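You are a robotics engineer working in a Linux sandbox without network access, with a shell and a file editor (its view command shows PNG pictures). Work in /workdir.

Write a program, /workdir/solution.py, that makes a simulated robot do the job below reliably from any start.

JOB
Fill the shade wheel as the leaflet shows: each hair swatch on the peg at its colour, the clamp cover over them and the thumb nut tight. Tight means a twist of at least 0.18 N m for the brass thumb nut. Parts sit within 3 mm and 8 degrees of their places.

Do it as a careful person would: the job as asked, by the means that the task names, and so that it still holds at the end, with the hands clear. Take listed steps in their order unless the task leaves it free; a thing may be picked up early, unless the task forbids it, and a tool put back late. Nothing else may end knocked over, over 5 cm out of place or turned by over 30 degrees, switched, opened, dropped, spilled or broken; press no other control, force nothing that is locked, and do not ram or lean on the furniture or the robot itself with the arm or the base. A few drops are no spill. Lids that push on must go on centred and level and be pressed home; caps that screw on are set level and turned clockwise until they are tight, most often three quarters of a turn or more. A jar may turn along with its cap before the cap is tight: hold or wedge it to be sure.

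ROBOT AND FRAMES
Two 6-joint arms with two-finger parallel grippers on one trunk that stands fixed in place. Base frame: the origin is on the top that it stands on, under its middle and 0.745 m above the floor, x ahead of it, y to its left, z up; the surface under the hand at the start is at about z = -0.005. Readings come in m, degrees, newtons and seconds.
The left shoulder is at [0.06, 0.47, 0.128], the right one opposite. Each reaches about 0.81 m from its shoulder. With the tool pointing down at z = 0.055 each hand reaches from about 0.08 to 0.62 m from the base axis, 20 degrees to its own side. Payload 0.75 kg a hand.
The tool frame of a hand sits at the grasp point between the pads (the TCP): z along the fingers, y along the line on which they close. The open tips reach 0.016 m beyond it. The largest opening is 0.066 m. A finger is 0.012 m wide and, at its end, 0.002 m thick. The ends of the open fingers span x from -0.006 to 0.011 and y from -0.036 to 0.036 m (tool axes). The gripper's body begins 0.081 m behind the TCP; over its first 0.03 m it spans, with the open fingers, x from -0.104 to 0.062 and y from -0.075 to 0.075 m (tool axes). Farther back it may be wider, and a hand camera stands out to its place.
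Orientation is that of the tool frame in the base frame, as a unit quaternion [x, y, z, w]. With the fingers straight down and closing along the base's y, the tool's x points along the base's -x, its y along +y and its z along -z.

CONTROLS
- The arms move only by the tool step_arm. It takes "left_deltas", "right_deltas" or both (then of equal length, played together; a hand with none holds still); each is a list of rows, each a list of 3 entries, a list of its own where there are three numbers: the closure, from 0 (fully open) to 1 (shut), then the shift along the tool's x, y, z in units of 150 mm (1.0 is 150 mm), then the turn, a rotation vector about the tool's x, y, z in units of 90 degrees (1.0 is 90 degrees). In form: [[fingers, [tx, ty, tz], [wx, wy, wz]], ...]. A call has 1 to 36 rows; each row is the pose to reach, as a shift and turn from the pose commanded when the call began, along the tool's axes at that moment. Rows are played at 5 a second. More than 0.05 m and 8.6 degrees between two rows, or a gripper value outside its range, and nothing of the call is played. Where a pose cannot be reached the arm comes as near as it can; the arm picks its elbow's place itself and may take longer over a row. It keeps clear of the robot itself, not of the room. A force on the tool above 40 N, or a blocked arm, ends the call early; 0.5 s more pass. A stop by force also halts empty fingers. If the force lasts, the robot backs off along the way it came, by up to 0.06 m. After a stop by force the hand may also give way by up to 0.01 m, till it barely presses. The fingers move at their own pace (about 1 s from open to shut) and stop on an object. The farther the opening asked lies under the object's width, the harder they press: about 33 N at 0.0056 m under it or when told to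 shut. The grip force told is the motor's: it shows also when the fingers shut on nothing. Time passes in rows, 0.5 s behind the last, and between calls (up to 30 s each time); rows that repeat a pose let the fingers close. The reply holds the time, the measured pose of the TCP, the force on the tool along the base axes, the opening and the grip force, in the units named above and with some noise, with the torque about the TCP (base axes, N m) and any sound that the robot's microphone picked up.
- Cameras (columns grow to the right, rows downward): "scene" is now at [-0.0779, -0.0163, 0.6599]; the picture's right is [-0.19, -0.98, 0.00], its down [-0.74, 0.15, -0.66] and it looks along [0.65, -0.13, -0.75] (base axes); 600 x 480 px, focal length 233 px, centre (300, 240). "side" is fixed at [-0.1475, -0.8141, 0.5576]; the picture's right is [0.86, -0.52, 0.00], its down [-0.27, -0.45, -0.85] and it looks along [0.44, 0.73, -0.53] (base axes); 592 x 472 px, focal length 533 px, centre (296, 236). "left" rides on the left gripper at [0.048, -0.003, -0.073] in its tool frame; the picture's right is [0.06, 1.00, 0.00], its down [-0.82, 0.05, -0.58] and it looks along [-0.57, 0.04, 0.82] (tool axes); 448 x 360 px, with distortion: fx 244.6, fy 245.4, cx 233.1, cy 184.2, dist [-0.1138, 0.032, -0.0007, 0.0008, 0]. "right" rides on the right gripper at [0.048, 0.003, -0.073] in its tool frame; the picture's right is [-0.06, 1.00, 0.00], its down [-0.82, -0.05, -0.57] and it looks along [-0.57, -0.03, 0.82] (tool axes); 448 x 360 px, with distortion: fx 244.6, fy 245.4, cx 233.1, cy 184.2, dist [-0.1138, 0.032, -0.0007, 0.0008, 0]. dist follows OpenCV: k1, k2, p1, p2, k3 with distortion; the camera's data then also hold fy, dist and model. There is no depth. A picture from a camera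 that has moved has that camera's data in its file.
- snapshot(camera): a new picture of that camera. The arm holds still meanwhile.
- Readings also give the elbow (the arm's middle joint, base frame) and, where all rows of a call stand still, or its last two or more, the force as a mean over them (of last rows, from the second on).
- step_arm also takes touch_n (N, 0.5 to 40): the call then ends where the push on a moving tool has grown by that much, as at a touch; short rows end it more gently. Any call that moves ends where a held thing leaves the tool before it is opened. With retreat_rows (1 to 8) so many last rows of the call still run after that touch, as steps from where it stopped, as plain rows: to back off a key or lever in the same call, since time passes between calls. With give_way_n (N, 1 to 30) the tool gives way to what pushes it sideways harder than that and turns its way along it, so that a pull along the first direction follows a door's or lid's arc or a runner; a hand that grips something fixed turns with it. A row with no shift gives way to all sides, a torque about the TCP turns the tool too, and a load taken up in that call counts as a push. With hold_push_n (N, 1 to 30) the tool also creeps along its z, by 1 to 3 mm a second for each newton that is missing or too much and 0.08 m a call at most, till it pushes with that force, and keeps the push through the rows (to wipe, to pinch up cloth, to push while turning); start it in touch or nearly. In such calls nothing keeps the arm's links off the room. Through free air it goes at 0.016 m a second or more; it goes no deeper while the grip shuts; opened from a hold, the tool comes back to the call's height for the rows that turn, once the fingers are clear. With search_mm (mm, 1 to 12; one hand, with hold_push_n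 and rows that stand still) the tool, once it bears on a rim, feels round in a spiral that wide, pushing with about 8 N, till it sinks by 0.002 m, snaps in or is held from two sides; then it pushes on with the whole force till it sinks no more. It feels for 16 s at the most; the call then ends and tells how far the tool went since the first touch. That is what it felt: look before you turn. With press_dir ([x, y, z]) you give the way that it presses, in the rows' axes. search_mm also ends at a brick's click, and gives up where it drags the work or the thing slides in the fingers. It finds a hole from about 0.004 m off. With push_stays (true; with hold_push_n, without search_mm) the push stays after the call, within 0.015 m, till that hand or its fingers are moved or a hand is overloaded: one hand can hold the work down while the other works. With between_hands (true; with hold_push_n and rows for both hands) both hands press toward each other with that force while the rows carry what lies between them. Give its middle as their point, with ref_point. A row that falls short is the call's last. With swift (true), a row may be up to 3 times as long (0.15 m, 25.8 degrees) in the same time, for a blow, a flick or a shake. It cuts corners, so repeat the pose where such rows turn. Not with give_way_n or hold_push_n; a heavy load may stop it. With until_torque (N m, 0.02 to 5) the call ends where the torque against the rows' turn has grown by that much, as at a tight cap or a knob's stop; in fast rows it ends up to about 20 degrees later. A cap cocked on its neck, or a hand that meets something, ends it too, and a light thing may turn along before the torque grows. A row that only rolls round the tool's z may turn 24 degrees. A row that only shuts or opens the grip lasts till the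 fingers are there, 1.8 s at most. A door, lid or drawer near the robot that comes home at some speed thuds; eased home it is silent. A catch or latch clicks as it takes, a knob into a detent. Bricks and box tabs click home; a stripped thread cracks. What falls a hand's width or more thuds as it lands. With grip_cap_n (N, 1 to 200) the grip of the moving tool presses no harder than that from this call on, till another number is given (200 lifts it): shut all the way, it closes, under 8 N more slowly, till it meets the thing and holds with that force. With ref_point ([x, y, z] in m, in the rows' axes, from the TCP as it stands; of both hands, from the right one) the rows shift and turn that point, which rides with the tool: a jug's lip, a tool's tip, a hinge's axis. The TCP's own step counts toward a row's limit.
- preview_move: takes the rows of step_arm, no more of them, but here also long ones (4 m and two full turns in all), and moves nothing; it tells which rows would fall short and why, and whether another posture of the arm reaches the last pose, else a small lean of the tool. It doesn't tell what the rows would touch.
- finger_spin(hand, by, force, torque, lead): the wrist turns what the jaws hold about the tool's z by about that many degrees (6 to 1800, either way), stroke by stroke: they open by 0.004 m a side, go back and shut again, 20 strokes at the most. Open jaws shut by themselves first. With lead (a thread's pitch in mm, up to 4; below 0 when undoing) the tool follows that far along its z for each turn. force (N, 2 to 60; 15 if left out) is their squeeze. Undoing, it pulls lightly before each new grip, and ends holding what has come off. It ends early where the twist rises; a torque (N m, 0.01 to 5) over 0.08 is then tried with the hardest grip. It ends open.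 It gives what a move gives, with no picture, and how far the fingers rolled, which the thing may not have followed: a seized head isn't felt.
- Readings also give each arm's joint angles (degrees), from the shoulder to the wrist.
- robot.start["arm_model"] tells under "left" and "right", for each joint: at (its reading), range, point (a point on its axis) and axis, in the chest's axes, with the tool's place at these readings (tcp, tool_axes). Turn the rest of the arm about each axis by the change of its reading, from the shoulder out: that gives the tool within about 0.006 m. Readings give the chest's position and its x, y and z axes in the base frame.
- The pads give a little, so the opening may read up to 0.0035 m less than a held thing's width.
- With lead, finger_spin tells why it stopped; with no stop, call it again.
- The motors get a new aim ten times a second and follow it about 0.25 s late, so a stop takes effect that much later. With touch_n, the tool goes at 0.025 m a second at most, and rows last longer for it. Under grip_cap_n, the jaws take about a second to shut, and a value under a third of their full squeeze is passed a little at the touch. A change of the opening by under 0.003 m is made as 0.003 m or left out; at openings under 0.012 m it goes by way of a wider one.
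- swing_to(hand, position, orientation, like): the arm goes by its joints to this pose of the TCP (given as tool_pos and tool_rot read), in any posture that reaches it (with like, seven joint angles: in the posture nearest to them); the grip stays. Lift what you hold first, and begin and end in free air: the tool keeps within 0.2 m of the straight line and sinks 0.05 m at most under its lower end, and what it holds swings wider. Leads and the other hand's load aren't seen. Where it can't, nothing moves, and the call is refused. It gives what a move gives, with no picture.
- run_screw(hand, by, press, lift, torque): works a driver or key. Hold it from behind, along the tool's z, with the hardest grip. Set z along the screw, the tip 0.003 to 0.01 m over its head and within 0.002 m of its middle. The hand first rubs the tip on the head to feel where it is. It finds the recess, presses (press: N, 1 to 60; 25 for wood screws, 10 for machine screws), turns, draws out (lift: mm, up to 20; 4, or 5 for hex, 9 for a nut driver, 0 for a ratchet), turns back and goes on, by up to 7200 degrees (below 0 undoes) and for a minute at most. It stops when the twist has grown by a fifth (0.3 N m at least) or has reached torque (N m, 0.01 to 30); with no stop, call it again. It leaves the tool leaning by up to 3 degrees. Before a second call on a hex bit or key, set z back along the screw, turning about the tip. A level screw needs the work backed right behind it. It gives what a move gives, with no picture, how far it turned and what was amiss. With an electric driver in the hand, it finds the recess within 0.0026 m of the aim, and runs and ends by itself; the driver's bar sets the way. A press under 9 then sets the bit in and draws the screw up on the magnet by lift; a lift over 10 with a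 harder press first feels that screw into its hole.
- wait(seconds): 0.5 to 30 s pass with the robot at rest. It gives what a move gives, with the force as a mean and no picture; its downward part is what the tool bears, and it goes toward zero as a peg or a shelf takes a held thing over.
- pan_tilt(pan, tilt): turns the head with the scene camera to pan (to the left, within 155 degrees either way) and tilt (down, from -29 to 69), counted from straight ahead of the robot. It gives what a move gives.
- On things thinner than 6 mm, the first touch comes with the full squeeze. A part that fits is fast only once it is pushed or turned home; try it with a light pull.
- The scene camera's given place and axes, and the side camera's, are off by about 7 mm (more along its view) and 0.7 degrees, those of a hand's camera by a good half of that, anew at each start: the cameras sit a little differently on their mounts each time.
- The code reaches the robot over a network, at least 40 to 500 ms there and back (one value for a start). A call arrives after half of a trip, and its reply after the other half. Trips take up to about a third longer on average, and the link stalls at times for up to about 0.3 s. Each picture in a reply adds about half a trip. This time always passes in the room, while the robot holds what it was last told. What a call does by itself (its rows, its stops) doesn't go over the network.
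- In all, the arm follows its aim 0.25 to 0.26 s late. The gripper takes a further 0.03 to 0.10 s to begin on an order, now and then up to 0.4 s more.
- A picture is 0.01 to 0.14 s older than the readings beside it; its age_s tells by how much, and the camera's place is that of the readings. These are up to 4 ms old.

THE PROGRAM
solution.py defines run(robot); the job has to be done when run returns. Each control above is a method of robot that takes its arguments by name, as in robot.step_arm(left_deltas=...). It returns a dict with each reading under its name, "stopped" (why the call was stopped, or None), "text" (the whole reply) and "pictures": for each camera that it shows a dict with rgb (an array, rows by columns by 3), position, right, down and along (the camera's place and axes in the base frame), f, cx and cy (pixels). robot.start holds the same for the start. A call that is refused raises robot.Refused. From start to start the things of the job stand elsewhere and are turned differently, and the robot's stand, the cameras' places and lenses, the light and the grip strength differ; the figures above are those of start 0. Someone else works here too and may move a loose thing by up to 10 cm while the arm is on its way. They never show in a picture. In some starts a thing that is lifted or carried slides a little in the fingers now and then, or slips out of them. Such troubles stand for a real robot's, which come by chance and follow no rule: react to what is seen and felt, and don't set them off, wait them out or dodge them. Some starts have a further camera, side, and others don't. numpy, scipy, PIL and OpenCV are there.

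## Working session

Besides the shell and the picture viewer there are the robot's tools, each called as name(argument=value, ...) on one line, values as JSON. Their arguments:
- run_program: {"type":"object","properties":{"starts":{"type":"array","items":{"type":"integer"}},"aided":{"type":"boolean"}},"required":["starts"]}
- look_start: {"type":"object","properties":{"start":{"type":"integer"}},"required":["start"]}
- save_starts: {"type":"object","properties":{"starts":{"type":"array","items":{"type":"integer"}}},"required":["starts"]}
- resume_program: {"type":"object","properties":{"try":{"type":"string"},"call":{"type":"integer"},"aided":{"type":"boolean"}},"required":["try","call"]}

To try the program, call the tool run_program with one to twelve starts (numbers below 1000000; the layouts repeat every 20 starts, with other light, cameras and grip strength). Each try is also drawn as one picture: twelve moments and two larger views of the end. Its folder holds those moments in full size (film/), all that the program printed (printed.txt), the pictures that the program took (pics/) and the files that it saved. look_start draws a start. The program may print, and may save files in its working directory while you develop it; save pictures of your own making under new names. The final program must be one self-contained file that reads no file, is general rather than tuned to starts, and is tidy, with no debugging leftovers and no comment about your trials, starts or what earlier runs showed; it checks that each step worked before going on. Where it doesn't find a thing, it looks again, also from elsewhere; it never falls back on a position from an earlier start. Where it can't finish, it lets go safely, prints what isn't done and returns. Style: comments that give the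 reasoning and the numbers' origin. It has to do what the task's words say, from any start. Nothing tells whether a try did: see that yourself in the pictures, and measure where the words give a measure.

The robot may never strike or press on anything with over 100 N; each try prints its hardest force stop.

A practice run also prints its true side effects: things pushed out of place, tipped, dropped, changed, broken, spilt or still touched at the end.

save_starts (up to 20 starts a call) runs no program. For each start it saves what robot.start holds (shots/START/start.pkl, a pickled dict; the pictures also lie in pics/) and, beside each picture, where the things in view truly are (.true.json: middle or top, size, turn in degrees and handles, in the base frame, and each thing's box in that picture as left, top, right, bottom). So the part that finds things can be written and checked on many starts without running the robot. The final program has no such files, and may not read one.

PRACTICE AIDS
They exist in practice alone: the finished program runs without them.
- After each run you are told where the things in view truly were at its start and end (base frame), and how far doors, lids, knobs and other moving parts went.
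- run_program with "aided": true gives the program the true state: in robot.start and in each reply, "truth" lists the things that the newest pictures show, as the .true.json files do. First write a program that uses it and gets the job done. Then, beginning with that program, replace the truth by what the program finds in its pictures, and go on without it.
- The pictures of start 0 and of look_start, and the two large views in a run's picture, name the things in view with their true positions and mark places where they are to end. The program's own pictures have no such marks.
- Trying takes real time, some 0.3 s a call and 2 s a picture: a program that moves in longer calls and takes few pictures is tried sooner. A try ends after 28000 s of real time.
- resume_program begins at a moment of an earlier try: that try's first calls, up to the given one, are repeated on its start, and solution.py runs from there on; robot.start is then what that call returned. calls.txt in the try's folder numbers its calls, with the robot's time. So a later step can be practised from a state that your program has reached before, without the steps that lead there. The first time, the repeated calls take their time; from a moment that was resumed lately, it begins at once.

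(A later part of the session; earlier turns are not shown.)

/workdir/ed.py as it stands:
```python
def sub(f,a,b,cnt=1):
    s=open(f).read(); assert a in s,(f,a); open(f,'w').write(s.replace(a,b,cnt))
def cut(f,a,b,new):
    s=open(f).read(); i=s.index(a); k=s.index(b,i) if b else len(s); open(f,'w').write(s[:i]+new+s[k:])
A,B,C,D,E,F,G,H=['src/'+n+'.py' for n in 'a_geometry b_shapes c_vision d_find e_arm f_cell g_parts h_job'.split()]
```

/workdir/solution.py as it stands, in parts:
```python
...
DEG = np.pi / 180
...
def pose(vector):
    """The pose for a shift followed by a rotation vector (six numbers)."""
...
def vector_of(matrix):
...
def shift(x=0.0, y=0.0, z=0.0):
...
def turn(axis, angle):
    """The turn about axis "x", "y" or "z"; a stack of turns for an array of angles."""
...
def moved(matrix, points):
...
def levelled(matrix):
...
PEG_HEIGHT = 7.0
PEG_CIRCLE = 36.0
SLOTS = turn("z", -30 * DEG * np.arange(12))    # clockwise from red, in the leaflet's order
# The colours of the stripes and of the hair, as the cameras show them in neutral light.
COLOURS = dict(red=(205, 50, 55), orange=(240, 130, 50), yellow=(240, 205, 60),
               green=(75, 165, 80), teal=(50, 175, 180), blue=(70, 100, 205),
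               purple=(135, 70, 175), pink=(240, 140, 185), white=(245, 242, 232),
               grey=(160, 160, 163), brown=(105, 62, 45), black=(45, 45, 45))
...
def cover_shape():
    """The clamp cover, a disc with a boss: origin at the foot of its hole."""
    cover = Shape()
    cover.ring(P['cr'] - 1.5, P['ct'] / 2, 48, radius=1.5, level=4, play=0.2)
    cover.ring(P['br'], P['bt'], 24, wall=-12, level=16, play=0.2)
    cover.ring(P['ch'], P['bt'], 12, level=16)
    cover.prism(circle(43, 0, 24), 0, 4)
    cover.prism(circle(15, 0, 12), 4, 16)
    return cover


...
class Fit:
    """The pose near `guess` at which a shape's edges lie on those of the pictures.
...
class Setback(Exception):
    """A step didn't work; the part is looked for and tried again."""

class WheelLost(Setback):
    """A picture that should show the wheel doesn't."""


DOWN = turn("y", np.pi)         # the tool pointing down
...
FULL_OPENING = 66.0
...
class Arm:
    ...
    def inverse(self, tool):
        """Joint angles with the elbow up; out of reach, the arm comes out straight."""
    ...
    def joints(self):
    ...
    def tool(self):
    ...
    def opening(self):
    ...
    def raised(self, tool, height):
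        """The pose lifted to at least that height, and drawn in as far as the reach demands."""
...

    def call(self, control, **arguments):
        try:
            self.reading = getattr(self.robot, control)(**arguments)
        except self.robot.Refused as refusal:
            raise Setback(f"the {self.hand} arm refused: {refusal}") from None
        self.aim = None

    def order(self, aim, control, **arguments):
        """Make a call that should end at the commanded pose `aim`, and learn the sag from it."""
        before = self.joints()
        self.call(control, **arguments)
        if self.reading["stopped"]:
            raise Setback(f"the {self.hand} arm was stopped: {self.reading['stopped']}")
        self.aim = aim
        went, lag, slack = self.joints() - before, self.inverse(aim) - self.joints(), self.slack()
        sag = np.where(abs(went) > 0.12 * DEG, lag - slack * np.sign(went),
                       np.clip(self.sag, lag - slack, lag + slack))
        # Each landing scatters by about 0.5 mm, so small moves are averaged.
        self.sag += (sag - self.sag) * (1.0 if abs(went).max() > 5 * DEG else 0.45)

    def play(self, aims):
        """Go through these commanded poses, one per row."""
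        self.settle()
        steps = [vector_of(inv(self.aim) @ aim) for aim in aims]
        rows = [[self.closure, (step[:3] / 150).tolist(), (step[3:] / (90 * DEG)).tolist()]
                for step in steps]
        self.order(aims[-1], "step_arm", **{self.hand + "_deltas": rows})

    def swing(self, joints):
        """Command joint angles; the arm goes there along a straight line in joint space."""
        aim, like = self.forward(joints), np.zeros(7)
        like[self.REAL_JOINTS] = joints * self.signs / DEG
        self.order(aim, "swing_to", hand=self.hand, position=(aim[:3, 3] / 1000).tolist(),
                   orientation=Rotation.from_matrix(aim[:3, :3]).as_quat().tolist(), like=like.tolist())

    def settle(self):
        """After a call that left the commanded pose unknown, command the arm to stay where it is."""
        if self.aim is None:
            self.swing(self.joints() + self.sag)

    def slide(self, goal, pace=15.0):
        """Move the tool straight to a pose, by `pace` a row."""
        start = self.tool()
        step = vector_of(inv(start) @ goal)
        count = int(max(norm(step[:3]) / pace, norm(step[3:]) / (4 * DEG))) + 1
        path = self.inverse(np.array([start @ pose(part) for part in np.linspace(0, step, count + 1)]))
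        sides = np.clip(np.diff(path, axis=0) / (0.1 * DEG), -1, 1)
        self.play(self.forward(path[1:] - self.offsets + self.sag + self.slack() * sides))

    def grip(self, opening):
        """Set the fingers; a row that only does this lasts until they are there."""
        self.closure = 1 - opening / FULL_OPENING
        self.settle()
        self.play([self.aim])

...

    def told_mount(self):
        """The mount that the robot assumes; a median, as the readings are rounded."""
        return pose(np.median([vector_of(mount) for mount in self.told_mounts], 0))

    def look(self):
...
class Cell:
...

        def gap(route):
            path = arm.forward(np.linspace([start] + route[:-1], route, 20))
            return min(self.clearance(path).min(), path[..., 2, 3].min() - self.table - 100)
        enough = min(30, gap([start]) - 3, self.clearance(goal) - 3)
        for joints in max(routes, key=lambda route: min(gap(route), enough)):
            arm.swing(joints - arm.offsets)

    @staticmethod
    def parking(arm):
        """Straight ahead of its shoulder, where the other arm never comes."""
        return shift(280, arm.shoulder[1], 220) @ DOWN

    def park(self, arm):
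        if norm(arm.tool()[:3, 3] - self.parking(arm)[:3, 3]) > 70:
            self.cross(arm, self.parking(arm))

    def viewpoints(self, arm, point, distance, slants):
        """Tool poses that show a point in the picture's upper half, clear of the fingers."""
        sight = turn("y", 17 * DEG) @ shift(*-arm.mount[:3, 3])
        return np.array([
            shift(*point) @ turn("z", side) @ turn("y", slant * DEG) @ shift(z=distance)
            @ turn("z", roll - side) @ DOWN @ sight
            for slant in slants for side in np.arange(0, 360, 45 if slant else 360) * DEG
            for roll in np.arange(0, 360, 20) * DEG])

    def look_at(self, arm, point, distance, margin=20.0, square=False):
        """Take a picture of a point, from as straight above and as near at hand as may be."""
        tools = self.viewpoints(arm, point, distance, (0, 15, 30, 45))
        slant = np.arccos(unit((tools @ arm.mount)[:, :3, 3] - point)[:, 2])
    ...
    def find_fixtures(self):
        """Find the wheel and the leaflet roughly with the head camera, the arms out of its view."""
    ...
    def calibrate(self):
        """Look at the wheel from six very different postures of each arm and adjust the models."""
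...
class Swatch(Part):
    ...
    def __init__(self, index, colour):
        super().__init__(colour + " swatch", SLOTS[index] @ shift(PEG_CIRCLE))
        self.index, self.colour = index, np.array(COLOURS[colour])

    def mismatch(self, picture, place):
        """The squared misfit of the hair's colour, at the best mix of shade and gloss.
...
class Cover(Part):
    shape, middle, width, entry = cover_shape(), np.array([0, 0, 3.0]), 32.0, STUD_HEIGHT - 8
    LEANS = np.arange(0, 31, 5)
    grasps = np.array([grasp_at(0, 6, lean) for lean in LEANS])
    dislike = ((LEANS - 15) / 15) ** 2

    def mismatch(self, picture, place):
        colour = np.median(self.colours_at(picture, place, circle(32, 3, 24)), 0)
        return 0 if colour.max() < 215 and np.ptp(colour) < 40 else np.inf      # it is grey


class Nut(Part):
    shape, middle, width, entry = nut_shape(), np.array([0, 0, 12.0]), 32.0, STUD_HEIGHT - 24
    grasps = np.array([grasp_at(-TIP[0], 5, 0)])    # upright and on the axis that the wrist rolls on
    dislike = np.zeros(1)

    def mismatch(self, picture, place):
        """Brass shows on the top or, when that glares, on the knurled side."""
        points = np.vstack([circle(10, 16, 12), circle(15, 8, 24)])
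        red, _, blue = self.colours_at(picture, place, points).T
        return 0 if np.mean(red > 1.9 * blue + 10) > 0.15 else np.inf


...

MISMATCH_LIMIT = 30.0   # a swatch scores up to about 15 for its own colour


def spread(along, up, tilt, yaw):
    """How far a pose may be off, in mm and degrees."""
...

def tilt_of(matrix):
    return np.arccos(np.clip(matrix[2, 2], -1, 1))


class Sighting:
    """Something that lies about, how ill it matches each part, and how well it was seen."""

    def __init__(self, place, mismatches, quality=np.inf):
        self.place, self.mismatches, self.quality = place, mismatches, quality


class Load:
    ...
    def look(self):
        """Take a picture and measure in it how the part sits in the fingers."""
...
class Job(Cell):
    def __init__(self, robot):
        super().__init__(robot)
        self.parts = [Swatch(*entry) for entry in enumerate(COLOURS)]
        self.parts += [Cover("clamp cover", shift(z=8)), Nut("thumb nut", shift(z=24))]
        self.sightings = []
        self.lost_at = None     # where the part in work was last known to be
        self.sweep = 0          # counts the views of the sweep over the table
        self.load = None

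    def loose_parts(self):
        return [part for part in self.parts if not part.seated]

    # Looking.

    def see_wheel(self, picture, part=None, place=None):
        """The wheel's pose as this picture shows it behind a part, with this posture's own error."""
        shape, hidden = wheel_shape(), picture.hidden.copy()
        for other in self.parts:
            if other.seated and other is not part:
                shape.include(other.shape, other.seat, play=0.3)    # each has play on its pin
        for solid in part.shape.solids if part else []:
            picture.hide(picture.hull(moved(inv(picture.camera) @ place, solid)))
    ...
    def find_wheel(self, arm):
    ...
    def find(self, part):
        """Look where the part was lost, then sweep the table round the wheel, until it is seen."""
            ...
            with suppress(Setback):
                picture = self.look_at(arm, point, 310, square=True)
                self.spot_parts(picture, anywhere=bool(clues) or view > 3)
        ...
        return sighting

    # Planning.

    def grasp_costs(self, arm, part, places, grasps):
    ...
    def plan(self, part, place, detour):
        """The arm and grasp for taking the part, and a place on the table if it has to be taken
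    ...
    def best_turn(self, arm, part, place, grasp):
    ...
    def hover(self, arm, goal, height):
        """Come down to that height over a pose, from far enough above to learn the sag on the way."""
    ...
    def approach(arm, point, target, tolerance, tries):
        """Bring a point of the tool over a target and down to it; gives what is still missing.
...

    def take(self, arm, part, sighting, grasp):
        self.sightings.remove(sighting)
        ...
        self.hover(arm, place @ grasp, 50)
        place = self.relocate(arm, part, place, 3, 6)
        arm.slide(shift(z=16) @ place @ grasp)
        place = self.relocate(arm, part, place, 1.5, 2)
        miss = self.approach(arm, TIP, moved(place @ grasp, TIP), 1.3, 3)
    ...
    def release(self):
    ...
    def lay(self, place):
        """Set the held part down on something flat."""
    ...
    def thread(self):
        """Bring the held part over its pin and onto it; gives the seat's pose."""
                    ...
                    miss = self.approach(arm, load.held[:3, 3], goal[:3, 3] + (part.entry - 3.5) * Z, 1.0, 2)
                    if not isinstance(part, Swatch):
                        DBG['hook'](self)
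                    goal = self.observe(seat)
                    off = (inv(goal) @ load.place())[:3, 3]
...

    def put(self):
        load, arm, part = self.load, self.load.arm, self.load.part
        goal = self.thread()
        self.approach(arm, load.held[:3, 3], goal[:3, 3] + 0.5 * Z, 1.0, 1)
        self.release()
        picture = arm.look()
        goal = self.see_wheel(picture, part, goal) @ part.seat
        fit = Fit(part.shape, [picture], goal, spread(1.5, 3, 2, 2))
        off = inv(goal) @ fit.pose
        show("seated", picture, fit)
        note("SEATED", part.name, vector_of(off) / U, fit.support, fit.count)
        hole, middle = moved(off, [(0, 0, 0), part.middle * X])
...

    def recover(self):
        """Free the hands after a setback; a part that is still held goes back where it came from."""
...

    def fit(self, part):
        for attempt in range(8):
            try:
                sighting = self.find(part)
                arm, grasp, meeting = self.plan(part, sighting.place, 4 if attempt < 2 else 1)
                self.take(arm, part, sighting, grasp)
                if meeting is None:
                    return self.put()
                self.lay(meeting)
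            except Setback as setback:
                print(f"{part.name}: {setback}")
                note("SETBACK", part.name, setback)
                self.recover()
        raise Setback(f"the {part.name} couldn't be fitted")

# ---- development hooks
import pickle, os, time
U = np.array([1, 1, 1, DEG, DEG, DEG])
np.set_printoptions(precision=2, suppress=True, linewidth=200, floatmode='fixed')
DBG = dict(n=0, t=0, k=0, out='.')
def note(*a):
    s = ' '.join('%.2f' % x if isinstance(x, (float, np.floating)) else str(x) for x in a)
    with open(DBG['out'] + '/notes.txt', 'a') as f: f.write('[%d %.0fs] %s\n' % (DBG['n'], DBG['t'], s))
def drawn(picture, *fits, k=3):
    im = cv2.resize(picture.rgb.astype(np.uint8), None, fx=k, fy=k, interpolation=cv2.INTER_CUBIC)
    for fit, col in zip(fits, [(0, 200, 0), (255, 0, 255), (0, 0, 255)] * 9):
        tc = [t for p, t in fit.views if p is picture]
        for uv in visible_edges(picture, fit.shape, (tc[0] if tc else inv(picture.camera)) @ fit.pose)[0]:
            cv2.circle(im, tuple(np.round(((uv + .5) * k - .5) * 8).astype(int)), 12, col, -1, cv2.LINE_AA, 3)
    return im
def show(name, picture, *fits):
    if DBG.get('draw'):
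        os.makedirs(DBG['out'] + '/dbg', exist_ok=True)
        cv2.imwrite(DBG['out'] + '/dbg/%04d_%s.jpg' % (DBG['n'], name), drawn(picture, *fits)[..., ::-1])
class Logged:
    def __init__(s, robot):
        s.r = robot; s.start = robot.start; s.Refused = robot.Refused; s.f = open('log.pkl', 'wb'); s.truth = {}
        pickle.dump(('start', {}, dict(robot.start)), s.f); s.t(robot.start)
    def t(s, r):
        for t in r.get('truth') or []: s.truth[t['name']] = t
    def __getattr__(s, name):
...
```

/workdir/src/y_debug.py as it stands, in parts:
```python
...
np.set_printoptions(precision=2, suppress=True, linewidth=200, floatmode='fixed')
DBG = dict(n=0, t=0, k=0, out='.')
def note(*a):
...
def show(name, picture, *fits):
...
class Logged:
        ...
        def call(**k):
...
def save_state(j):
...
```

resume_program(try="015_start0", call=420, aided=true)

```text
start 0: the program ran to its end; ended at 659 s after 125 calls; force stops 0; side effects: none; picture: runs/017_start0/film.png
truly, at the start (base frame, m): shade wheel stand middle [0.273, -0.068, 0.034], turned 86.0 degrees; red hair swatch middle [0.265, -0.307, 0.012], turned -7.0 degrees; orange hair swatch middle [0.247, -0.456, 0.012], turned -7.0 degrees; yellow hair swatch middle [0.29, 0.218, 0.012], turned -4.0 degrees; green hair swatch middle [0.242, -0.506, 0.012], turned -7.0 degrees; teal hair swatch middle [0.3, 0.368, 0.012], turned -4.0 degrees; blue hair swatch middle [0.284, 0.119, 0.012], turned -4.0 degrees; purple hair swatch middle [0.259, -0.357, 0.012], turned -7.0 degrees; pink hair swatch middle [0.293, 0.268, 0.012], turned -4.0 degrees; white hair swatch middle [0.27, -0.258, 0.012], turned -7.0 degrees; grey hair swatch middle [0.253, -0.407, 0.012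], turned -7.0 degrees; brown hair swatch middle [0.296, 0.318, 0.012], turned -4.0 degrees; black hair swatch middle [0.287, 0.168, 0.012], turned -4.0 degrees; clamp cover middle [0.407, 0.176, 0.009], turned -94.0 degrees; brass thumb nut middle [0.381, -0.336, 0.009], turned -97.0 degrees; cream parts board middle [0.345, 0.24, 0.001], turned -94.0 degrees
truly, at the end (base frame, m): shade wheel stand middle [0.273, -0.069, 0.034], turned 85.0 degrees; red hair swatch middle [0.197, -0.062, 0.043], turned 175.0 degrees; orange hair swatch middle [0.21, -0.025, 0.043], turned 145.0 degrees; yellow hair swatch middle [0.24, 0.0, 0.043], turned 116.0 degrees; green hair swatch middle [0.28, 0.007, 0.043], turned 85.0 degrees; teal hair swatch middle [0.317, -0.006, 0.043], turned 55.0 degrees; blue hair swatch middle [0.343, -0.037, 0.043], turned 25.0 degrees; purple hair swatch middle [0.35, -0.076, 0.043], turned -5.0 degrees; pink hair swatch middle [0.336, -0.114, 0.043], turned -36.0 degrees; white hair swatch middle [0.306, -0.139, 0.043], turned -64.0 degrees; grey hair swatch middle [0.266, -0.146, 0.043], turned -94.0 degrees; brown hair swatch middle [0.229, -0.132, 0.043], turned -124.0 degrees; black hair swatch middle [0.203, -0.101, 0.043], turned -155.0 degrees; clamp cover middle [0.273, -0.069, 0.055], turned 158.0 degrees; brass thumb nut middle [0.273, -0.069, 0.071], turned -156.0 degrees; cream parts board middle [0.345, 0.24, 0.001], turned -94.0 degrees
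0000000003 33.1 None 639.8 [] 4.9
step [ 0.22 -0.21 45.08] [ 0.10 -0.14] [1.6, 5.7, 1.7] [-0.43, 0.12, 0.27] 30.200000000000003 32.7 None 640.7 [] 5.6
step [ 0.21 -0.12 45.09] [ 0.05 -0.06] [-6.0, -9.9, 0.7] [0.37, -0.2, 0.28] 30.200000000000003 32.6 None 641.6 [] 6.7
step [ 0.21 -0.12 45.09] [ 0.04 -0.07] [-2.8, -2.0, 0.4] [-0.37, 0.19, 0.3] 30.200000000000003 32.9 None 642.5 [] 7.4
step [ 0.21 -0.12 45.09] [ 0.04 -0.10] [-1.8, -2.5, -0.6] [-0.37, 0.16, 0.29] 30.200000000000003 33.6 None 643.4 [] 8.6
step [ 0.21 -0.11 45.08] [ 0.14 -0.07] [-2.4, -2.0, -0.2] [-0.34, 0.17, 0.31] 30.200000000000003 32.4 None 644.3 [] 9.8
step [ 0.21 -0.11 45.08] [ 0.13 -0.09] [2.7, 5.1, -0.1] [-0.38, 0.16, 0.36] 30.200000000000003 33.1 None 645.2 [] 11.0
step [ 0.21 -0.12 45.09] [ 0.02 -0.15] [-0.7, 0.7, 1.3] [-0.26, 0.23, 0.29] 30.200000000000003 33.4 None 646.1 [] 11.6
step [ 0.21 -0.12 45.09] [ 0.08 -0.02] [2.8, 7.4, 0.8] [-0.31, 0.25, 0.3] 30.200000000000003 32.8 None 646.9 [] 12.8
step [ 0.21 -0.12 45.09] [ 0.07 -0.04] [-3.6, -6.8, -0.4] [0.42, -0.04, 0.29] 30.200000000000003 33.1 None 647.8 [] 13.6
step [ 0.21 -0.12 45.09] [ 0.07 -0.05] [-6.7, -8.6, -0.4] [0.39, -0.11, 0.34] 30.200000000000003 33.0 None 648.7 [] 14.4
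step [ 0.21 -0.12 45.09] [ 0.07 -0.07] [1.0, 4.7, 0.6] [-0.42, 0.11, 0.34] 30.200000000000003 32.8 None 649.6 [] 15.5
step [ 0.21 -0.12 45.09] [ 0.06 -0.09] [1.7, 5.8, 1.5] [-0.44, 0.14, 0.32] 30.200000000000003 32.4 None 650.5 [] 16.5
step [ 0.21 -0.12 45.09] [ 0.06 -0.11] [0.0, 5.4, 1.8] [-0.39, 0.18, 0.37] 30.200000000000003 32.9 None 651.4 [] 17.5
step [ 0.20 -0.11 45.08] [0.12 0.02] [1.2, 4.9, 1.9] [-0.42, 0.16, 0.33] 30.200000000000003 33.1 None 652.3 [] 18.3
step [ 0.10 -0.12 45.08] [0.12 0.00] [0.3, 5.6, 2.6] [-0.49, 0.18, 0.35] 30.200000000000003 32.7 None 653.2 [] 19.3
step [ 0.11 -0.13 45.10] [ 0.01 -0.06] [-2.0, -1.0, 0.7] [-0.29, 0.2, 0.39] 30.200000000000003 33.1 None 654.1 [] 20.5
step [ 0.11 -0.12 45.08] [ 0.11 -0.04] [-2.3, -1.4, 0.2] [-0.27, 0.17, 0.37] 30.200000000000003 32.5 None 655.0 [] 21.5
step [ 0.11 -0.12 45.08] [ 0.11 -0.06] [-1.5, -1.4, 0.3] [-0.33, 0.17, 0.32] 30.200000000000003 33.0 None 655.9 [] 22.3
step [ 0.11 -0.12 45.18] [ 0.10 -0.07] [1.0, 5.3, 1.8] [-0.44, 0.2, 0.31] 30.200000000000003 32.9 None 656.8 [] 23.1
end [ 0.11 -0.12 45.18] [ 0.10 -0.07] [1.0, 5.3, 1.8] [-0.44, 0.2, 0.31] 30.200000000000003 32.9 None 656.8 [] 23.1
     [0.273, -0.069, 0.071] -155.0 0 [0.063, 0.079] [0.273, -0.069, 0.034] 85.0
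516.7971596717834
```

```bash
cd /workdir && head -56 runs/017_start0/printed.txt | sed 's/0000000*[0-9]//g; s/9999999*[0-9]//g'
```

```text
0 [-1.59 -1.13 49.72] [-2.76 -2.06] [2.4, 3.5, 6.8] [-0.3, 0.12, -0.01] 30.8 33.1 None 492.7 [] 34.7
     [0.272, -0.068, 0.079] -55.0 3 [0.07, 0.088] [0.273, -0.068, 0.034] 86.0
open [-1.41 -0.93 47.83] [-2.85 -2.19] [0.6, 0.0, 4.3] [-0.18, -0.01, 0.0] 45.6 0.0 None 494.3 [] 34.7
     [0.273, -0.068, 0.077] -55.0 0 [0.069, 0.085] [0.273, -0.068, 0.034] 86.0
back [-1.33 -0.64 46.86] [-3.10 -2.34] [-0.3, 0.2, 3.6] [-0.39, 0.12, 0.0] 45.6 0.0 None 497.1 [] -159.4
centred [-0.27  0.42 51.51] [0.01 0.54] [2.5, 4.7, 6.1] [-0.37, 0.05, -0.01] 45.6 0.0 None 500.2 [] -158.2
grip [-0.17  0.41 49.63] [-0.16  0.35] [4.0, 9.2, 6.8] [-0.34, 0.15, -0.03] 31.6 9.7 None 502.1 [] -158.2
turn [-0.08  0.71 50.34] [-0.26  0.33] [-1.0, -2.6, -3.3] [-0.23, 0.2, 0.02] 31.6 10.3 None 508.1 [] 159.5
     [0.273, -0.068, 0.076] -12.0 0 [0.068, 0.084] [0.273, -0.068, 0.034] 86.0
back [-1.19 -0.66 52.93] [-0.10  0.52] [2.4, 3.0, -1.0] [-0.28, 0.18, 0.0] 45.6 0.2 None 513.9 [] -159.4
centred [-0.44  0.43 50.27] [ 0.18 -0.24] [-4.0, -8.7, -7.8] [0.33, -0.18, 0.05] 45.6 0.0 None 517.9 [] -158.9
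grip [ 0.48  0.19 50.39] [ 0.07 -0.29] [-4.0, -11.0, -1.4] [0.36, -0.16, 0.03] 31.2 10.0 None 519.8 [] -158.8
turn [ 0.26  0.77 50.69] [ 0.00 -0.50] [-3.2, -5.5, -1.0] [0.21, -0.25, 0.08] 30.5 9.5 None 525.4 [] 159.3
     [0.273, -0.068, 0.075] 38.0 0 [0.067, 0.083] [0.273, -0.068, 0.034] 86.0
back [-0.17  1.25 50.78] [ 0.08 -0.64] [0.0, -4.0, -4.6] [0.32, -0.1, -0.04] 45.6 0.1 None 531.1 [] -159.3
centred [ 0.55  0.14 50.38] [0.27 0.53] [-1.5, -3.2, 2.2] [0.03, -0.07, -0.01] 45.6 0.0 None 535.0 [] -159.7
grip [ 0.02  0.20 49.66] [0.41 0.83] [3.1, 8.3, 8.2] [-0.18, -0.01, -0.04] 31.6 9.9 None 537.1 [] -159.8
turn [ 0.02  0.20 49.36] [0.44 0.75] [2.4, 3.1, 1.0] [-0.18, 0.14, 0.05] 31.6 10.0 None 544.0 [] 160.1
     [0.273, -0.068, 0.074] 79.0 0 [0.066, 0.082] [0.273, -0.068, 0.034] 86.0
back [-0.60 -1.23 49.05] [0.59 1.01] [-1.4, -2.5, -3.1] [0.13, -0.1, -0.02] 45.6 0.1 None 549.9 [] -159.5
centred [-0.01 -0.53 48.79] [0.17 0.49] [8.6, 18.6, -0.1] [-0.36, 0.12, 0.02] 45.6 0.0 None 553.8 [] -159.5
grip [-0.54 -0.37 48.78] [0.30 0.79] [5.2, 9.1, 0.4] [0.36, -0.12, -0.03] 31.2 9.5 None 555.7 [] -159.6
turn [-0.03 -0.83 48.37] [0.37 1.01] [2.8, 5.4, -0.2] [-0.3, 0.15, 0.02] 30.8 10.4 None 562.9 [] 159.2
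     [0.273, -0.068, 0.073] 128.0 0 [0.065, 0.081] [0.273, -0.068, 0.034] 86.0
back [-0.11 -1.44 47.68] [0.37 1.29] [2.2, 4.4, -0.6] [0.22, -0.03, 0.0] 45.6 0.1 None 568.7 [] -159.5
centred [ 0.76 -0.04 47.99] [0.10 0.33] [-1.1, -1.1, 1.0] [-0.34, 0.08, -0.01] 45.6 0.0 None 571.7 [] -159.1
grip [ 0.34  0.25 47.97] [0.25 0.26] [1.2, 0.8, 3.0] [-0.3, 0.3, 0.03] 31.6 9.5 None 573.8 [] -159.0
turn [ 0.24  0.25 47.66] [0.31 0.20] [2.1, 5.0, -1.6] [-0.15, -0.01, 0.06] 31.6 9.5 None 580.5 [] 159.5
     [0.273, -0.068, 0.072] 169.0 0 [0.064, 0.08] [0.273, -0.068, 0.034] 86.0
back [ 0.31  0.76 47.56] [0.33 0.06] [-1.1, 1.6, -1.3] [-0.12, -0.02, 0.02] 45.6 0.1 None 586.3 [] -159.6
centred [ 0.48  0.50 46.18] [ 0.08 -0.27] [-9.1, -16.9, -3.3] [0.3, -0.17, 0.0] 45.6 0.0 None 589.4 [] -159.9
grip [ 0.33 -0.11 45.79] [ 0.02 -0.42] [-3.2, -6.0, 2.1] [-0.11, 0.19, -0.02] 31.2 9.8 None 591.3 [] -159.9
turn [ 0.24 -0.32 45.69] [ 0.02 -0.34] [0.3, -0.5, -2.0] [0.16, 0.03, 0.02] 30.8 9.5 None 597.3 [] 159.3
     [0.273, -0.068, 0.072] -144.0 0 [0.064, 0.08] [0.273, -0.068, 0.034] 86.0
back [-0.45 -0.57 45.88] [ 0.08 -0.28] [0.7, 2.6, -1.6] [0.17, -0.11, 0.02] 45.6 0.0 None 603.0 [] -159.4
centred [ 0.44  0.55 45.09] [ 0.04 -0.17] [-6.0, -12.9, -4.7] [0.3, -0.09, 0.0] 45.6 0.1 None 606.2 [] -159.5
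grip [ 1.04  0.69 45.40] [-0.06 -0.21] [-2.3, -4.6, -0.3] [-0.3, 0.19, -0.02] 31.6 9.8 None 608.3 [] -159.6
turn [ 0.01  1.09 45.41] [-0.12 -0.18] [3.3, 6.2, 1.6] [0.09, 0.1, 0.12] 31.4 9.5 None 615.1 [] 159.6
     [0.273, -0.069, 0.071] -105.0 0 [0.063, 0.079] [0.273, -0.069, 0.034] 85.0
back [ 0.13  0.80 45.42] [-0.21 -0.13] [1.4, 4.2, 0.5] [-0.23, 0.11, 0.0] 46.4 0.1 None 620.8 [] -159.7
centred [ 0.31 -0.04 45.23] [-0.25 -0.03] [-4.4, -7.5, 1.8] [-0.39, 0.12, 0.0] 46.4 0.1 None 623.9 [] -159.8
grip [-0.08 -0.27 45.22] [-0.14  0.01] [-1.9, -3.9, 2.9] [-0.27, -0.09, 0.01] 31.6 9.2 None 626.1 [] -159.7
turn [-2.51 -0.05 45.26] [ 0.26 -0.08] [0.2, -1.2, -2.1] [-0.22, 0.26, -0.18] 31.2 10.6 stopped in row 4 (right hand): the torque grew by the amount asked; the commanded pose is now the measured one 628.9 ['stopped in row 4 (right hand): the torque grew by the amount asked; the commanded pose is now the measured one'] -107.8
     [0.273, -0.069, 0.071] -139.0 0 [0.063, 0.079] [0.273, -0.069, 0.034] 85.0
back [-2.32  0.07 45.36] [ 0.28 -0.06] [-1.4, -2.2, -1.4] [-0.17, -0.03, 0.04] 45.8 0.1 None 632.9 [] -0.5
     [0.273, -0.069, 0.071] -139.0 0 [0.063, 0.079] [0.273, -0.069, 0.034] 85.0
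grip [ 0.14 -0.52 45.08] [ 0.13 -0.03] [-6.6, -9.9, -0.3] [0.38, -0.09, 0.01] 30.8 33.0 None 634.5 [] -0.1
step [ 0.14 -0.52 45.08] [ 0.12 -0.04] [-4.3, -6.1, -0.8] [0.37, -0.15, 0.11] 30.8 33.2 None 635.3 [] 0.4
step [ 0.32 -0.20 45.08] [ 0.12 -0.07] [-5.9, -8.1, -0.5] [0.3, -0.27, -0.03] 30.4 32.7 None 636.2 [] 1.9
step [ 0.31 -0.21 45.09] [0.06 0.02] [-6.7, -6.9, 0.4] [0.3, -0.23, 0.12] 30.4 33.3 None 637.1 [] 2.3
step [ 0.40  0.01 45.08] [ 0.11 -0.09] [-6.4, -7.7, 0.3] [0.28, -0.24, 0.19] 30.4 32.5 None 638.0 [] 3.0
step [ 0.31 -0.21 45.09] [ 0.06 -0.01] [-3.0, -1.0, -0.6] [-0.38, 0.11, 0.16] 30.2 32.7 None 638.9 [] 4.0
step [ 0.31 -0.10 45.08] [ 0.11 -0.13] [-6.9, -8.4, -0.3] [0.28, -0.24, 0.29] 30.2 33.1 None 639.8 [] 4.9
step [ 0.22 -0.21 45.08] [ 0.10 -0.14] [1.6, 5.7, 1.7] [-0.43, 0.12, 0.27] 30.2 32.7 None 640.7 [] 5.6
step [ 0.21 -0.12 45.09] [ 0.05 -0.06] [-6.0, -9.9, 0.7] [0.37, -0.2, 0.28] 30.2 32.6 None 641.6 [] 6.7
step [ 0.21 -0.12 45.09] [ 0.04 -0.07] [-2.8, -2.0, 0.4] [-0.37, 0.19, 0.3] 30.2 32.9 None 642.5 [] 7.4
```

```bash
cd /workdir && cat > e1.py <<'EOF'
from ed import *
# arm
cut(E,'    def order(self','    def swing(self','''    def order(self, aim, control, **arguments):
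        """Make a call that should end at the commanded pose `aim`, and learn the sag from it."""
        before = self.joints()
        try:
            self.reading = getattr(self.robot, control)(**arguments)
        except self.robot.Refused as refusal:
            raise Setback(f"the {self.hand} arm refused: {refusal}") from None
        if self.reading["stopped"]:
            self.aim = None
            raise Stopped(f"the {self.hand} arm was stopped: {self.reading['stopped']}")
        self.aim = aim
        went, lag, slack = self.joints() - before, self.inverse(aim) - self.joints(), self.slack()
        sag = np.where(abs(went) > 0.12 * DEG, lag - slack * np.sign(went),
                       np.clip(self.sag, lag - slack, lag + slack))
        # Each landing scatters by about 0.5 mm, so small moves are averaged.
        self.sag += (sag - self.sag) * (1.0 if abs(went).max() > 5 * DEG else 0.45)

    def play(self, aims, **options):
        """Go through these commanded poses, one per row."""
        steps = [vector_of(inv(self.known_aim()) @ aim) for aim in aims]
        rows = [[self.closure, (step[:3] / 150).tolist(), (step[3:] / (90 * DEG)).tolist()]
                for step in steps]
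        self.order(aims[-1], "step_arm", **{self.hand + "_deltas": rows}, **options)

''')
cut(E,'    def call(self','    def order(self','')
cut(E,'    def settle(self','    def slide(self','''    def known_aim(self):
        """The commanded pose. A stop leaves it unknown; the arm is then told to stay where it is."""
        if self.aim is None:
            self.swing(self.joints() + self.sag)
        return self.aim

''')
cut(E,'    def grip(self','    def told_mount(self','''    def grip(self, opening, **options):
        """Set the fingers; a row that only does this lasts until they are there."""
        self.closure = 1 - opening / FULL_OPENING
        self.play([self.known_aim()], **options)

    def roll(self, angle, **options):
        """Turn the last joint alone, clockwise as seen from above; a row may take 24 degrees."""
        angles = np.linspace(0, angle, int(abs(angle) / (22 * DEG)) + 2)[1:]
        self.play(self.known_aim() @ turn("z", angles), **options)

    def twist(self):
        """The torque, in N m, that resists a clockwise roll of the upright tool."""
        return self.reading[self.hand + "_ft_torque"][2]

''')
sub(E,'class WheelLost','''class Stopped(Setback):
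    """The robot ended a move early."""


class WheelLost''')
sub(B,"48, radius=1.5, level=4","64, radius=1.5, level=4")
sub(B,"P['bt'], 24, wall","P['bt'], 16, wall")
sub(B,"P['bt'], 12, level","P['bt'], 10, level")
sub(B,"PEG_CIRCLE = 36.0\n","PEG_CIRCLE = 36.0\nCOVER_SEAT = 8.0        # on the swatches' tabs\nNUT_START = 30.0        # where the loose nut rests on the thread\nNUT_SEAT = 24.0         # on the cover's boss, six turns further down\n")
sub(G,"STUD_HEIGHT - 8","STUD_HEIGHT - COVER_SEAT")
sub(G,"STUD_HEIGHT - 24","STUD_HEIGHT - NUT_START")
sub(G,"self.index, self.colour = index, np.array(COLOURS[colour])","self.colour = np.array(COLOURS[colour])")
sub(H,'shift(z=8)), Nut("thumb nut", shift(z=24))','shift(z=COVER_SEAT)), Nut("thumb nut", shift(z=NUT_START))')
cut(H,'def tilt_of','class Sighting','')
sub(H,"        self.load = None\n\n    def loose_parts","        self.load = None\n        self.tight = False\n\n    def loose_parts")
cut(H,'    @staticmethod\n    def relocate','    def take(','''    @staticmethod
    def relocate(part, pictures, place):
        """Measure a sighted part from close by; two pictures also tell its height well."""
        flat = Fit(part.shape, pictures, levelled(place), spread(3, 6, 0.3, 2))
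        aslant = Fit(part.shape, pictures, place, spread(3, 6, 6, 2))
        fit = aslant if aslant.count > 1.08 * flat.count + 2 else flat
        note("relocate", vector_of(inv(place) @ fit.pose) / U, fit.support, flat.count, aslant.count, part.mismatch(pictures[-1], fit.pose), fit.pose[2, 3])
        show("part", pictures[-1], fit)
        if fit.support < 0.6 or (isinstance(part, Swatch)
                                 and part.mismatch(pictures[-1], fit.pose) > MISMATCH_LIMIT):
            raise Setback("it isn't where it was")
        return fit.pose

''')
sub(H,"        place = self.relocate(arm, part, place, 3, 6)\n","        first = arm.look()\n        place = self.relocate(part, [first], place)\n")
sub(H,"self.relocate(arm, part, place, 1.5, 2)","self.relocate(part, [first, arm.look()], place)")
sub(H,"""                    if not isinstance(part, Swatch):
                        DBG['hook'](self)
""","")
cut(H,'    def put(self','    def recover(self','''    def put(self):
        load = self.load
        self.approach_seat = None
''')
cut(H,'    def put(self','    def recover(self','''    def put(self):
        """Set the held part into its seat and let go."""
        load, goal = self.load, self.thread()
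        self.approach(load.arm, load.held[:3, 3], goal[:3, 3] + 0.5 * Z, 1.0, 1)
        self.release()
        self.confirm([load.part])
        if not load.part.seated:
            raise Setback("it didn't come to lie in its place")
        self.lost_at = None

''')
sub(H,"    # Planning.\n",'''    def lies_seated(self, picture, part):
        """Does the picture show the part on its pin, well within the task's 3 mm and 8 degrees?"""
        goal = self.see_wheel(picture, part, self.wheel @ part.seat) @ part.seat
        fit = Fit(part.shape, [picture], goal, spread(1.0, 3, 2, 2))
        off = inv(goal) @ fit.pose
        show("seated", picture, fit)
        note("SEATED", part.name, vector_of(off) / U, fit.support, fit.count)
        hole, middle = moved(off, [(0, 0, 0), part.middle * X])
        return (fit.support > 0.55 and norm(hole[:2]) < 2 and hole[2] < 5 and abs(middle[2]) < 3
                and norm(vector_of(off)[3:]) < 6.5 * DEG)

    def confirm(self, parts):
        """Look, from elsewhere if need be, whether these parts are seated, and note it."""
        arm, doubtful = self.nearest_arm(), list(parts)
        for distance in (None, 170, 210, 250):
            with suppress(Setback):
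                middle = moved(self.wheel @ doubtful[0].seat, doubtful[0].middle)
                picture = self.look_at(arm, middle, distance) if distance else arm.look()
                doubtful = [part for part in doubtful if not self.lies_seated(picture, part)]
            if not doubtful:
                break
        for part in parts:
            part.seated = part not in doubtful

    # Planning.
''')
sub(H,"    # Looking.\n",'''    def nearest_arm(self):
        return min(self.arms, key=lambda arm: norm((arm.tool() - self.wheel)[:3, 3]))

    # Looking.
''')
cut(H,'    def fit(self, part)',None,'''    def fit(self, part):
        """Find a part and seat it, beginning anew after each setback."""
        for attempt in range(8):
            try:
                sighting = self.find(part)
                arm, grasp, meeting = self.plan(part, sighting.place, 4 if attempt < 2 else 1)
                self.take(arm, part, sighting, grasp)
                if meeting is None:
                    return self.put()
                self.lay(meeting)
            except Setback as setback:
                print(f"{part.name}: {setback}")
                note("SETBACK", part.name, setback)
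                self.recover()
        raise Setback(f"the {part.name} couldn't be fitted")

    # Tightening.

    def straddle_nut(self, arm, hold):
        """Bring the open fingers upright round the nut, rolled back for a full stroke."""
        nut = self.parts[-1]
        arm.grip(nut.width + 14)
        for _ in range(4):
            if norm((arm.tool() - self.wheel)[:2, 3]) > 5:
                self.hover(arm, self.wheel @ self.best_turn(arm, nut, self.wheel, hold) @ hold, 30)
            arm.roll(-STROKE / 2 - arm.joints()[5])
            target = moved(self.see_wheel(arm.look(), nut, self.wheel @ nut.seat), hold[:3, 3])
            miss = target - arm.tool()[:3, 3]
            if norm(miss[:2]) < 5 and norm(miss * (1, 1, 0.5)) > 1.2:
                arm.slide(shift(*miss) @ levelled(arm.tool() @ DOWN) @ DOWN)
                miss = self.approach(arm, np.zeros(3), target, 0.8, 2)
            if norm(miss * (1, 1, 0.5)) < 1.8:
                return
        raise Setback("the fingers didn't get round it")

    def screw_down(self, arm):
        """Run the nut down in quick strokes with a light grip, then tighten it in small steps."""
        nut = self.parts[-1]
        hold = shift(z=NUT_SEAT + 0.5) @ nut.grasps[0]      # suits the nut all the way down
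        for _ in range(12):     # six turns take seven or eight strokes
            self.straddle_nut(arm, hold)
            arm.grip(0, grip_cap_n=12)      # slips before it can strip the thread
            if abs(arm.opening() - nut.width) > 4:
                raise Setback("it isn't between the fingers")
            try:
                arm.roll(STROKE, until_torque=0.1)
                note("stroke", arm.twist())
            except Stopped:
                break
        self.straddle_nut(arm, hold)
        arm.grip(0, grip_cap_n=200)
        twists = [0, 0]
        while min(twists[-2:]) < TWIST:     # two readings, as each scatters by 0.03 N m
            if len(twists) > 40:
                raise Setback("it doesn't get tight")
            arm.roll(4 * DEG)
            twists.append(arm.twist())
        note("twists", np.array(twists))
        arm.roll(-5 * DEG)      # unwinds the soft wrist
        arm.grip(nut.width + 14)
        arm.slide(arm.raised(arm.tool(), arm.tool()[2, 3] + 45))

    def tighten(self):
        nut = self.parts[-1]
        nut.seat = shift(z=NUT_SEAT)
        for _ in range(3):
            try:
                self.screw_down(self.nearest_arm())
                self.tight = True
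                return self.confirm([nut])
            except Setback as setback:
                print(f"{nut.name}: {setback}")
                note("SETBACK", nut.name, setback)
                self.recover()
                self.find_wheel(self.nearest_arm())

    # The whole job.

    def assemble(self):
        self.find_fixtures()
        self.calibrate()
        save_state(self)
        *swatches, cover, nut = self.parts
        for _ in range(3):      # all are looked at once more before the cover hides their pegs
            for swatch in swatches:
                if not swatch.seated:
                    self.fit(swatch)
                    save_state(self)
            self.look_at(self.nearest_arm(), self.wheel[:3, 3], 230)
            self.confirm(swatches)
            if all(swatch.seated for swatch in swatches):
                break
        else:
            raise Setback("the swatches don't stay on their pegs")
        self.fit(cover)
        save_state(self)
        self.fit(nut)
        save_state(self)
        self.tighten()

    def withdraw(self):
        """Set down what is still held, take the hands away and tell how far the job got."""
        if self.leaflet is not None:
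            self.recover()
            for arm in self.arms:
                with suppress(Setback):
                    self.park(arm)
        undone = [f"the {part.name} isn't in its place" for part in self.loose_parts()]
        undone += [] if self.tight else ["the thumb nut isn't tight"]
        print("Not done: " + "; ".join(undone) if undone else "Done: the wheel is filled and clamped tight.")


def run(robot):
    robot = Logged(robot)
    job = Job(robot)
    try:
        job.assemble()
    except Setback as setback:
        print(f"Giving up: {setback}")
    finally:
        job.withdraw()
''')
sub(H,"for its own colour\n","for its own colour\nSTROKE = 326 * DEG      # of the 350 that the wrist can roll\nTWIST = 0.29            # N m as read: the 0.18 asked for, up to 0.05 of joint friction, and a margin\n")
sub('src/y_debug.py',"DBG = dict(n=0, t=0, k=0, out='.')","DBG = dict(n=0, t=0, k=0, out='.', draw=1)")
EOF
python3 e1.py && cat > mk.sh <<'EOF'
#!/bin/bash
cat src/[a-y]_*.py > solution.py; python3 -c "import ast;ast.parse(open('solution.py').read())"
EOF
chmod +x mk.sh && ./mk.sh && grep -n "settle\|\.press(\|\.call(" solution.py; echo "DBG['draw']=0" >> lib.py; nproc; df -h /workdir | tail -1
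```

```text
2
/dev/vda        252G  2.3G   79G   3% /
```

run_program(starts=[21,22])

```text
start 21: the program ran to its end; ended at 567 s after 496 calls; force stops 0; side effects: none; picture: runs/018_start21/film.png
truly, at the start (base frame, m): shade wheel stand middle [0.352, -0.015, 0.033], turned 104.0 degrees; red hair swatch middle [0.276, -0.224, 0.011], turned -11.0 degrees; orange hair swatch middle [0.248, -0.372, 0.011], turned -11.0 degrees; yellow hair swatch middle [0.319, 0.262, 0.011], turned -6.0 degrees; green hair swatch middle [0.238, -0.421, 0.011], turned -11.0 degrees; teal hair swatch middle [0.335, 0.411, 0.011], turned -6.0 degrees; blue hair swatch middle [0.308, 0.162, 0.011], turned -6.0 degrees; purple hair swatch middle [0.266, -0.273, 0.011], turned -11.0 degrees; pink hair swatch middle [0.324, 0.311, 0.011], turned -6.0 degrees; white hair swatch middle [0.285, -0.175, 0.011], turned -11.0 degrees; grey hair swatch middle [0.257, -0.322, 0.011], turned -11.0 degrees; brown hair swatch middle [0.33, 0.361, 0.011], turned -6.0 degrees; black hair swatch middle [0.313, 0.212, 0.011], turned -6.0 degrees; clamp cover middle [0.419, 0.183, 0.008], turned -6.0 degrees; brass thumb nut middle [0.38, -0.24, 0.008], turned -65.0 degrees; shade wheel leaflet middle [0.605, -0.095, 0.127], turned -94.0 degrees
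truly, at the end (base frame, m): shade wheel stand middle [0.352, -0.016, 0.033], turned 104.0 degrees; red hair swatch middle [0.278, -0.035, 0.042], turned -165.0 degrees; orange hair swatch middle [0.278, 0.005, 0.042], turned 164.0 degrees; yellow hair swatch middle [0.299, 0.039, 0.042], turned 134.0 degrees; green hair swatch middle [0.334, 0.059, 0.042], turned 103.0 degrees; teal hair swatch middle [0.372, 0.059, 0.042], turned 75.0 degrees; blue hair swatch middle [0.407, 0.038, 0.042], turned 44.0 degrees; purple hair swatch middle [0.427, 0.003, 0.042], turned 15.0 degrees; pink hair swatch middle [0.426, -0.036, 0.042], turned -15.0 degrees; white hair swatch middle [0.406, -0.071, 0.042], turned -46.0 degrees; grey hair swatch middle [0.371, -0.09, 0.042], turned -76.0 degrees; brown hair swatch middle [0.332, -0.09, 0.042], turned -105.0 degrees; black hair swatch middle [0.298, -0.07, 0.042], turned -135.0 degrees; clamp cover middle [0.352, -0.016, 0.054], turned -35.0 degrees; brass thumb nut middle [0.352, -0.016, 0.07], turned -74.0 degrees; green parts board middle [0.314, -0.308, 0.001], turned -101.0 degrees
thumb nut: it isn't where it was
thumb nut: it isn't where it was
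thumb nut: the right arm was stopped: stopped in row 8 (right hand): the held thing left the tool; the commanded pose is now the measured one
Done: the wheel is filled and clamped tight.

start 22: the program ran to its end; ended at 769 s after 576 calls; force stops 4, the hardest at 40 N; side effects: none; picture: runs/018_start22/film.png
truly, at the start (base frame, m): shade wheel stand middle [0.262, -0.065, 0.039], turned 67.0 degrees; red hair swatch middle [0.258, -0.276, 0.017], turned -2.0 degrees; orange hair swatch middle [0.254, -0.426, 0.017], turned -2.0 degrees; yellow hair swatch middle [0.302, 0.23, 0.017], turned -11.0 degrees; green hair swatch middle [0.252, -0.476, 0.017], turned -2.0 degrees; teal hair swatch middle [0.331, 0.377, 0.017], turned -11.0 degrees; blue hair swatch middle [0.283, 0.132, 0.017], turned -11.0 degrees; purple hair swatch middle [0.257, -0.326, 0.017], turned -2.0 degrees; pink hair swatch middle [0.312, 0.279, 0.017], turned -11.0 degrees; white hair swatch middle [0.26, -0.226, 0.017], turned -2.0 degrees; grey hair swatch middle [0.255, -0.376, 0.017], turned -2.0 degrees; brown hair swatch middle [0.321, 0.328, 0.017], turned -11.0 degrees; black hair swatch middle [0.293, 0.181, 0.017], turned -11.0 degrees; clamp cover middle [0.412, 0.173, 0.014], turned -101.0 degrees; brass thumb nut middle [0.393, -0.299, 0.014], turned -117.0 degrees; cream parts board middle [0.359, 0.244, 0.006], turned -101.0 degrees
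truly, at the end (base frame, m): shade wheel stand middle [0.262, -0.065, 0.039], turned 67.0 degrees; red hair swatch middle [0.191, -0.034, 0.048], turned 157.0 degrees; orange hair swatch middle [0.215, -0.004, 0.048], turned 127.0 degrees; yellow hair swatch middle [0.253, 0.012, 0.048], turned 96.0 degrees; green hair swatch middle [0.292, 0.005, 0.048], turned 67.0 degrees; teal hair swatch middle [0.324, -0.02, 0.048], turned 36.0 degrees; blue hair swatch middle [0.338, -0.057, 0.048], turned 5.0 degrees; purple hair swatch middle [0.332, -0.096, 0.048], turned -24.0 degrees; pink hair swatch middle [0.307, -0.128, 0.048], turned -55.0 degrees; white hair swatch middle [0.271, -0.142, 0.048], turned -83.0 degrees; grey hair swatch middle [0.231, -0.135, 0.048], turned -113.0 degrees; brown hair swatch middle [0.2, -0.111, 0.048], turned -143.0 degrees; black hair swatch middle [0.185, -0.073, 0.048], turned -174.0 degrees; clamp cover middle [0.262, -0.065, 0.06], turned -12.0 degrees; brass thumb nut middle [0.262, -0.065, 0.076], turned -112.0 degrees; green parts board middle [0.309, -0.353, 0.006], turned -92.0 degrees
brown swatch: the left arm was stopped: stopped in row 2 (left hand): the force on the tool passed its limit at 40 N (the readings are from after the stop); the commanded pose is now the measured one
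brown swatch: the left arm was stopped: stopped in row 2 (left hand): the force on the tool passed its limit at 40 N (the readings are from after the stop); the commanded pose is now the measured one
brown swatch: the right arm was stopped: stopped in row 1 (right hand): the force on the tool passed its limit at 40 N (the readings are from after the stop); the commanded pose is now the measured one
brown swatch: the right arm was stopped: stopped in row 1 (right hand): the force on the tool passed its limit at 40 N (the readings are from after the stop); the commanded pose is now the measured one
clamp cover: it isn't where it was
Done: the wheel is filled and clamped tight.
```

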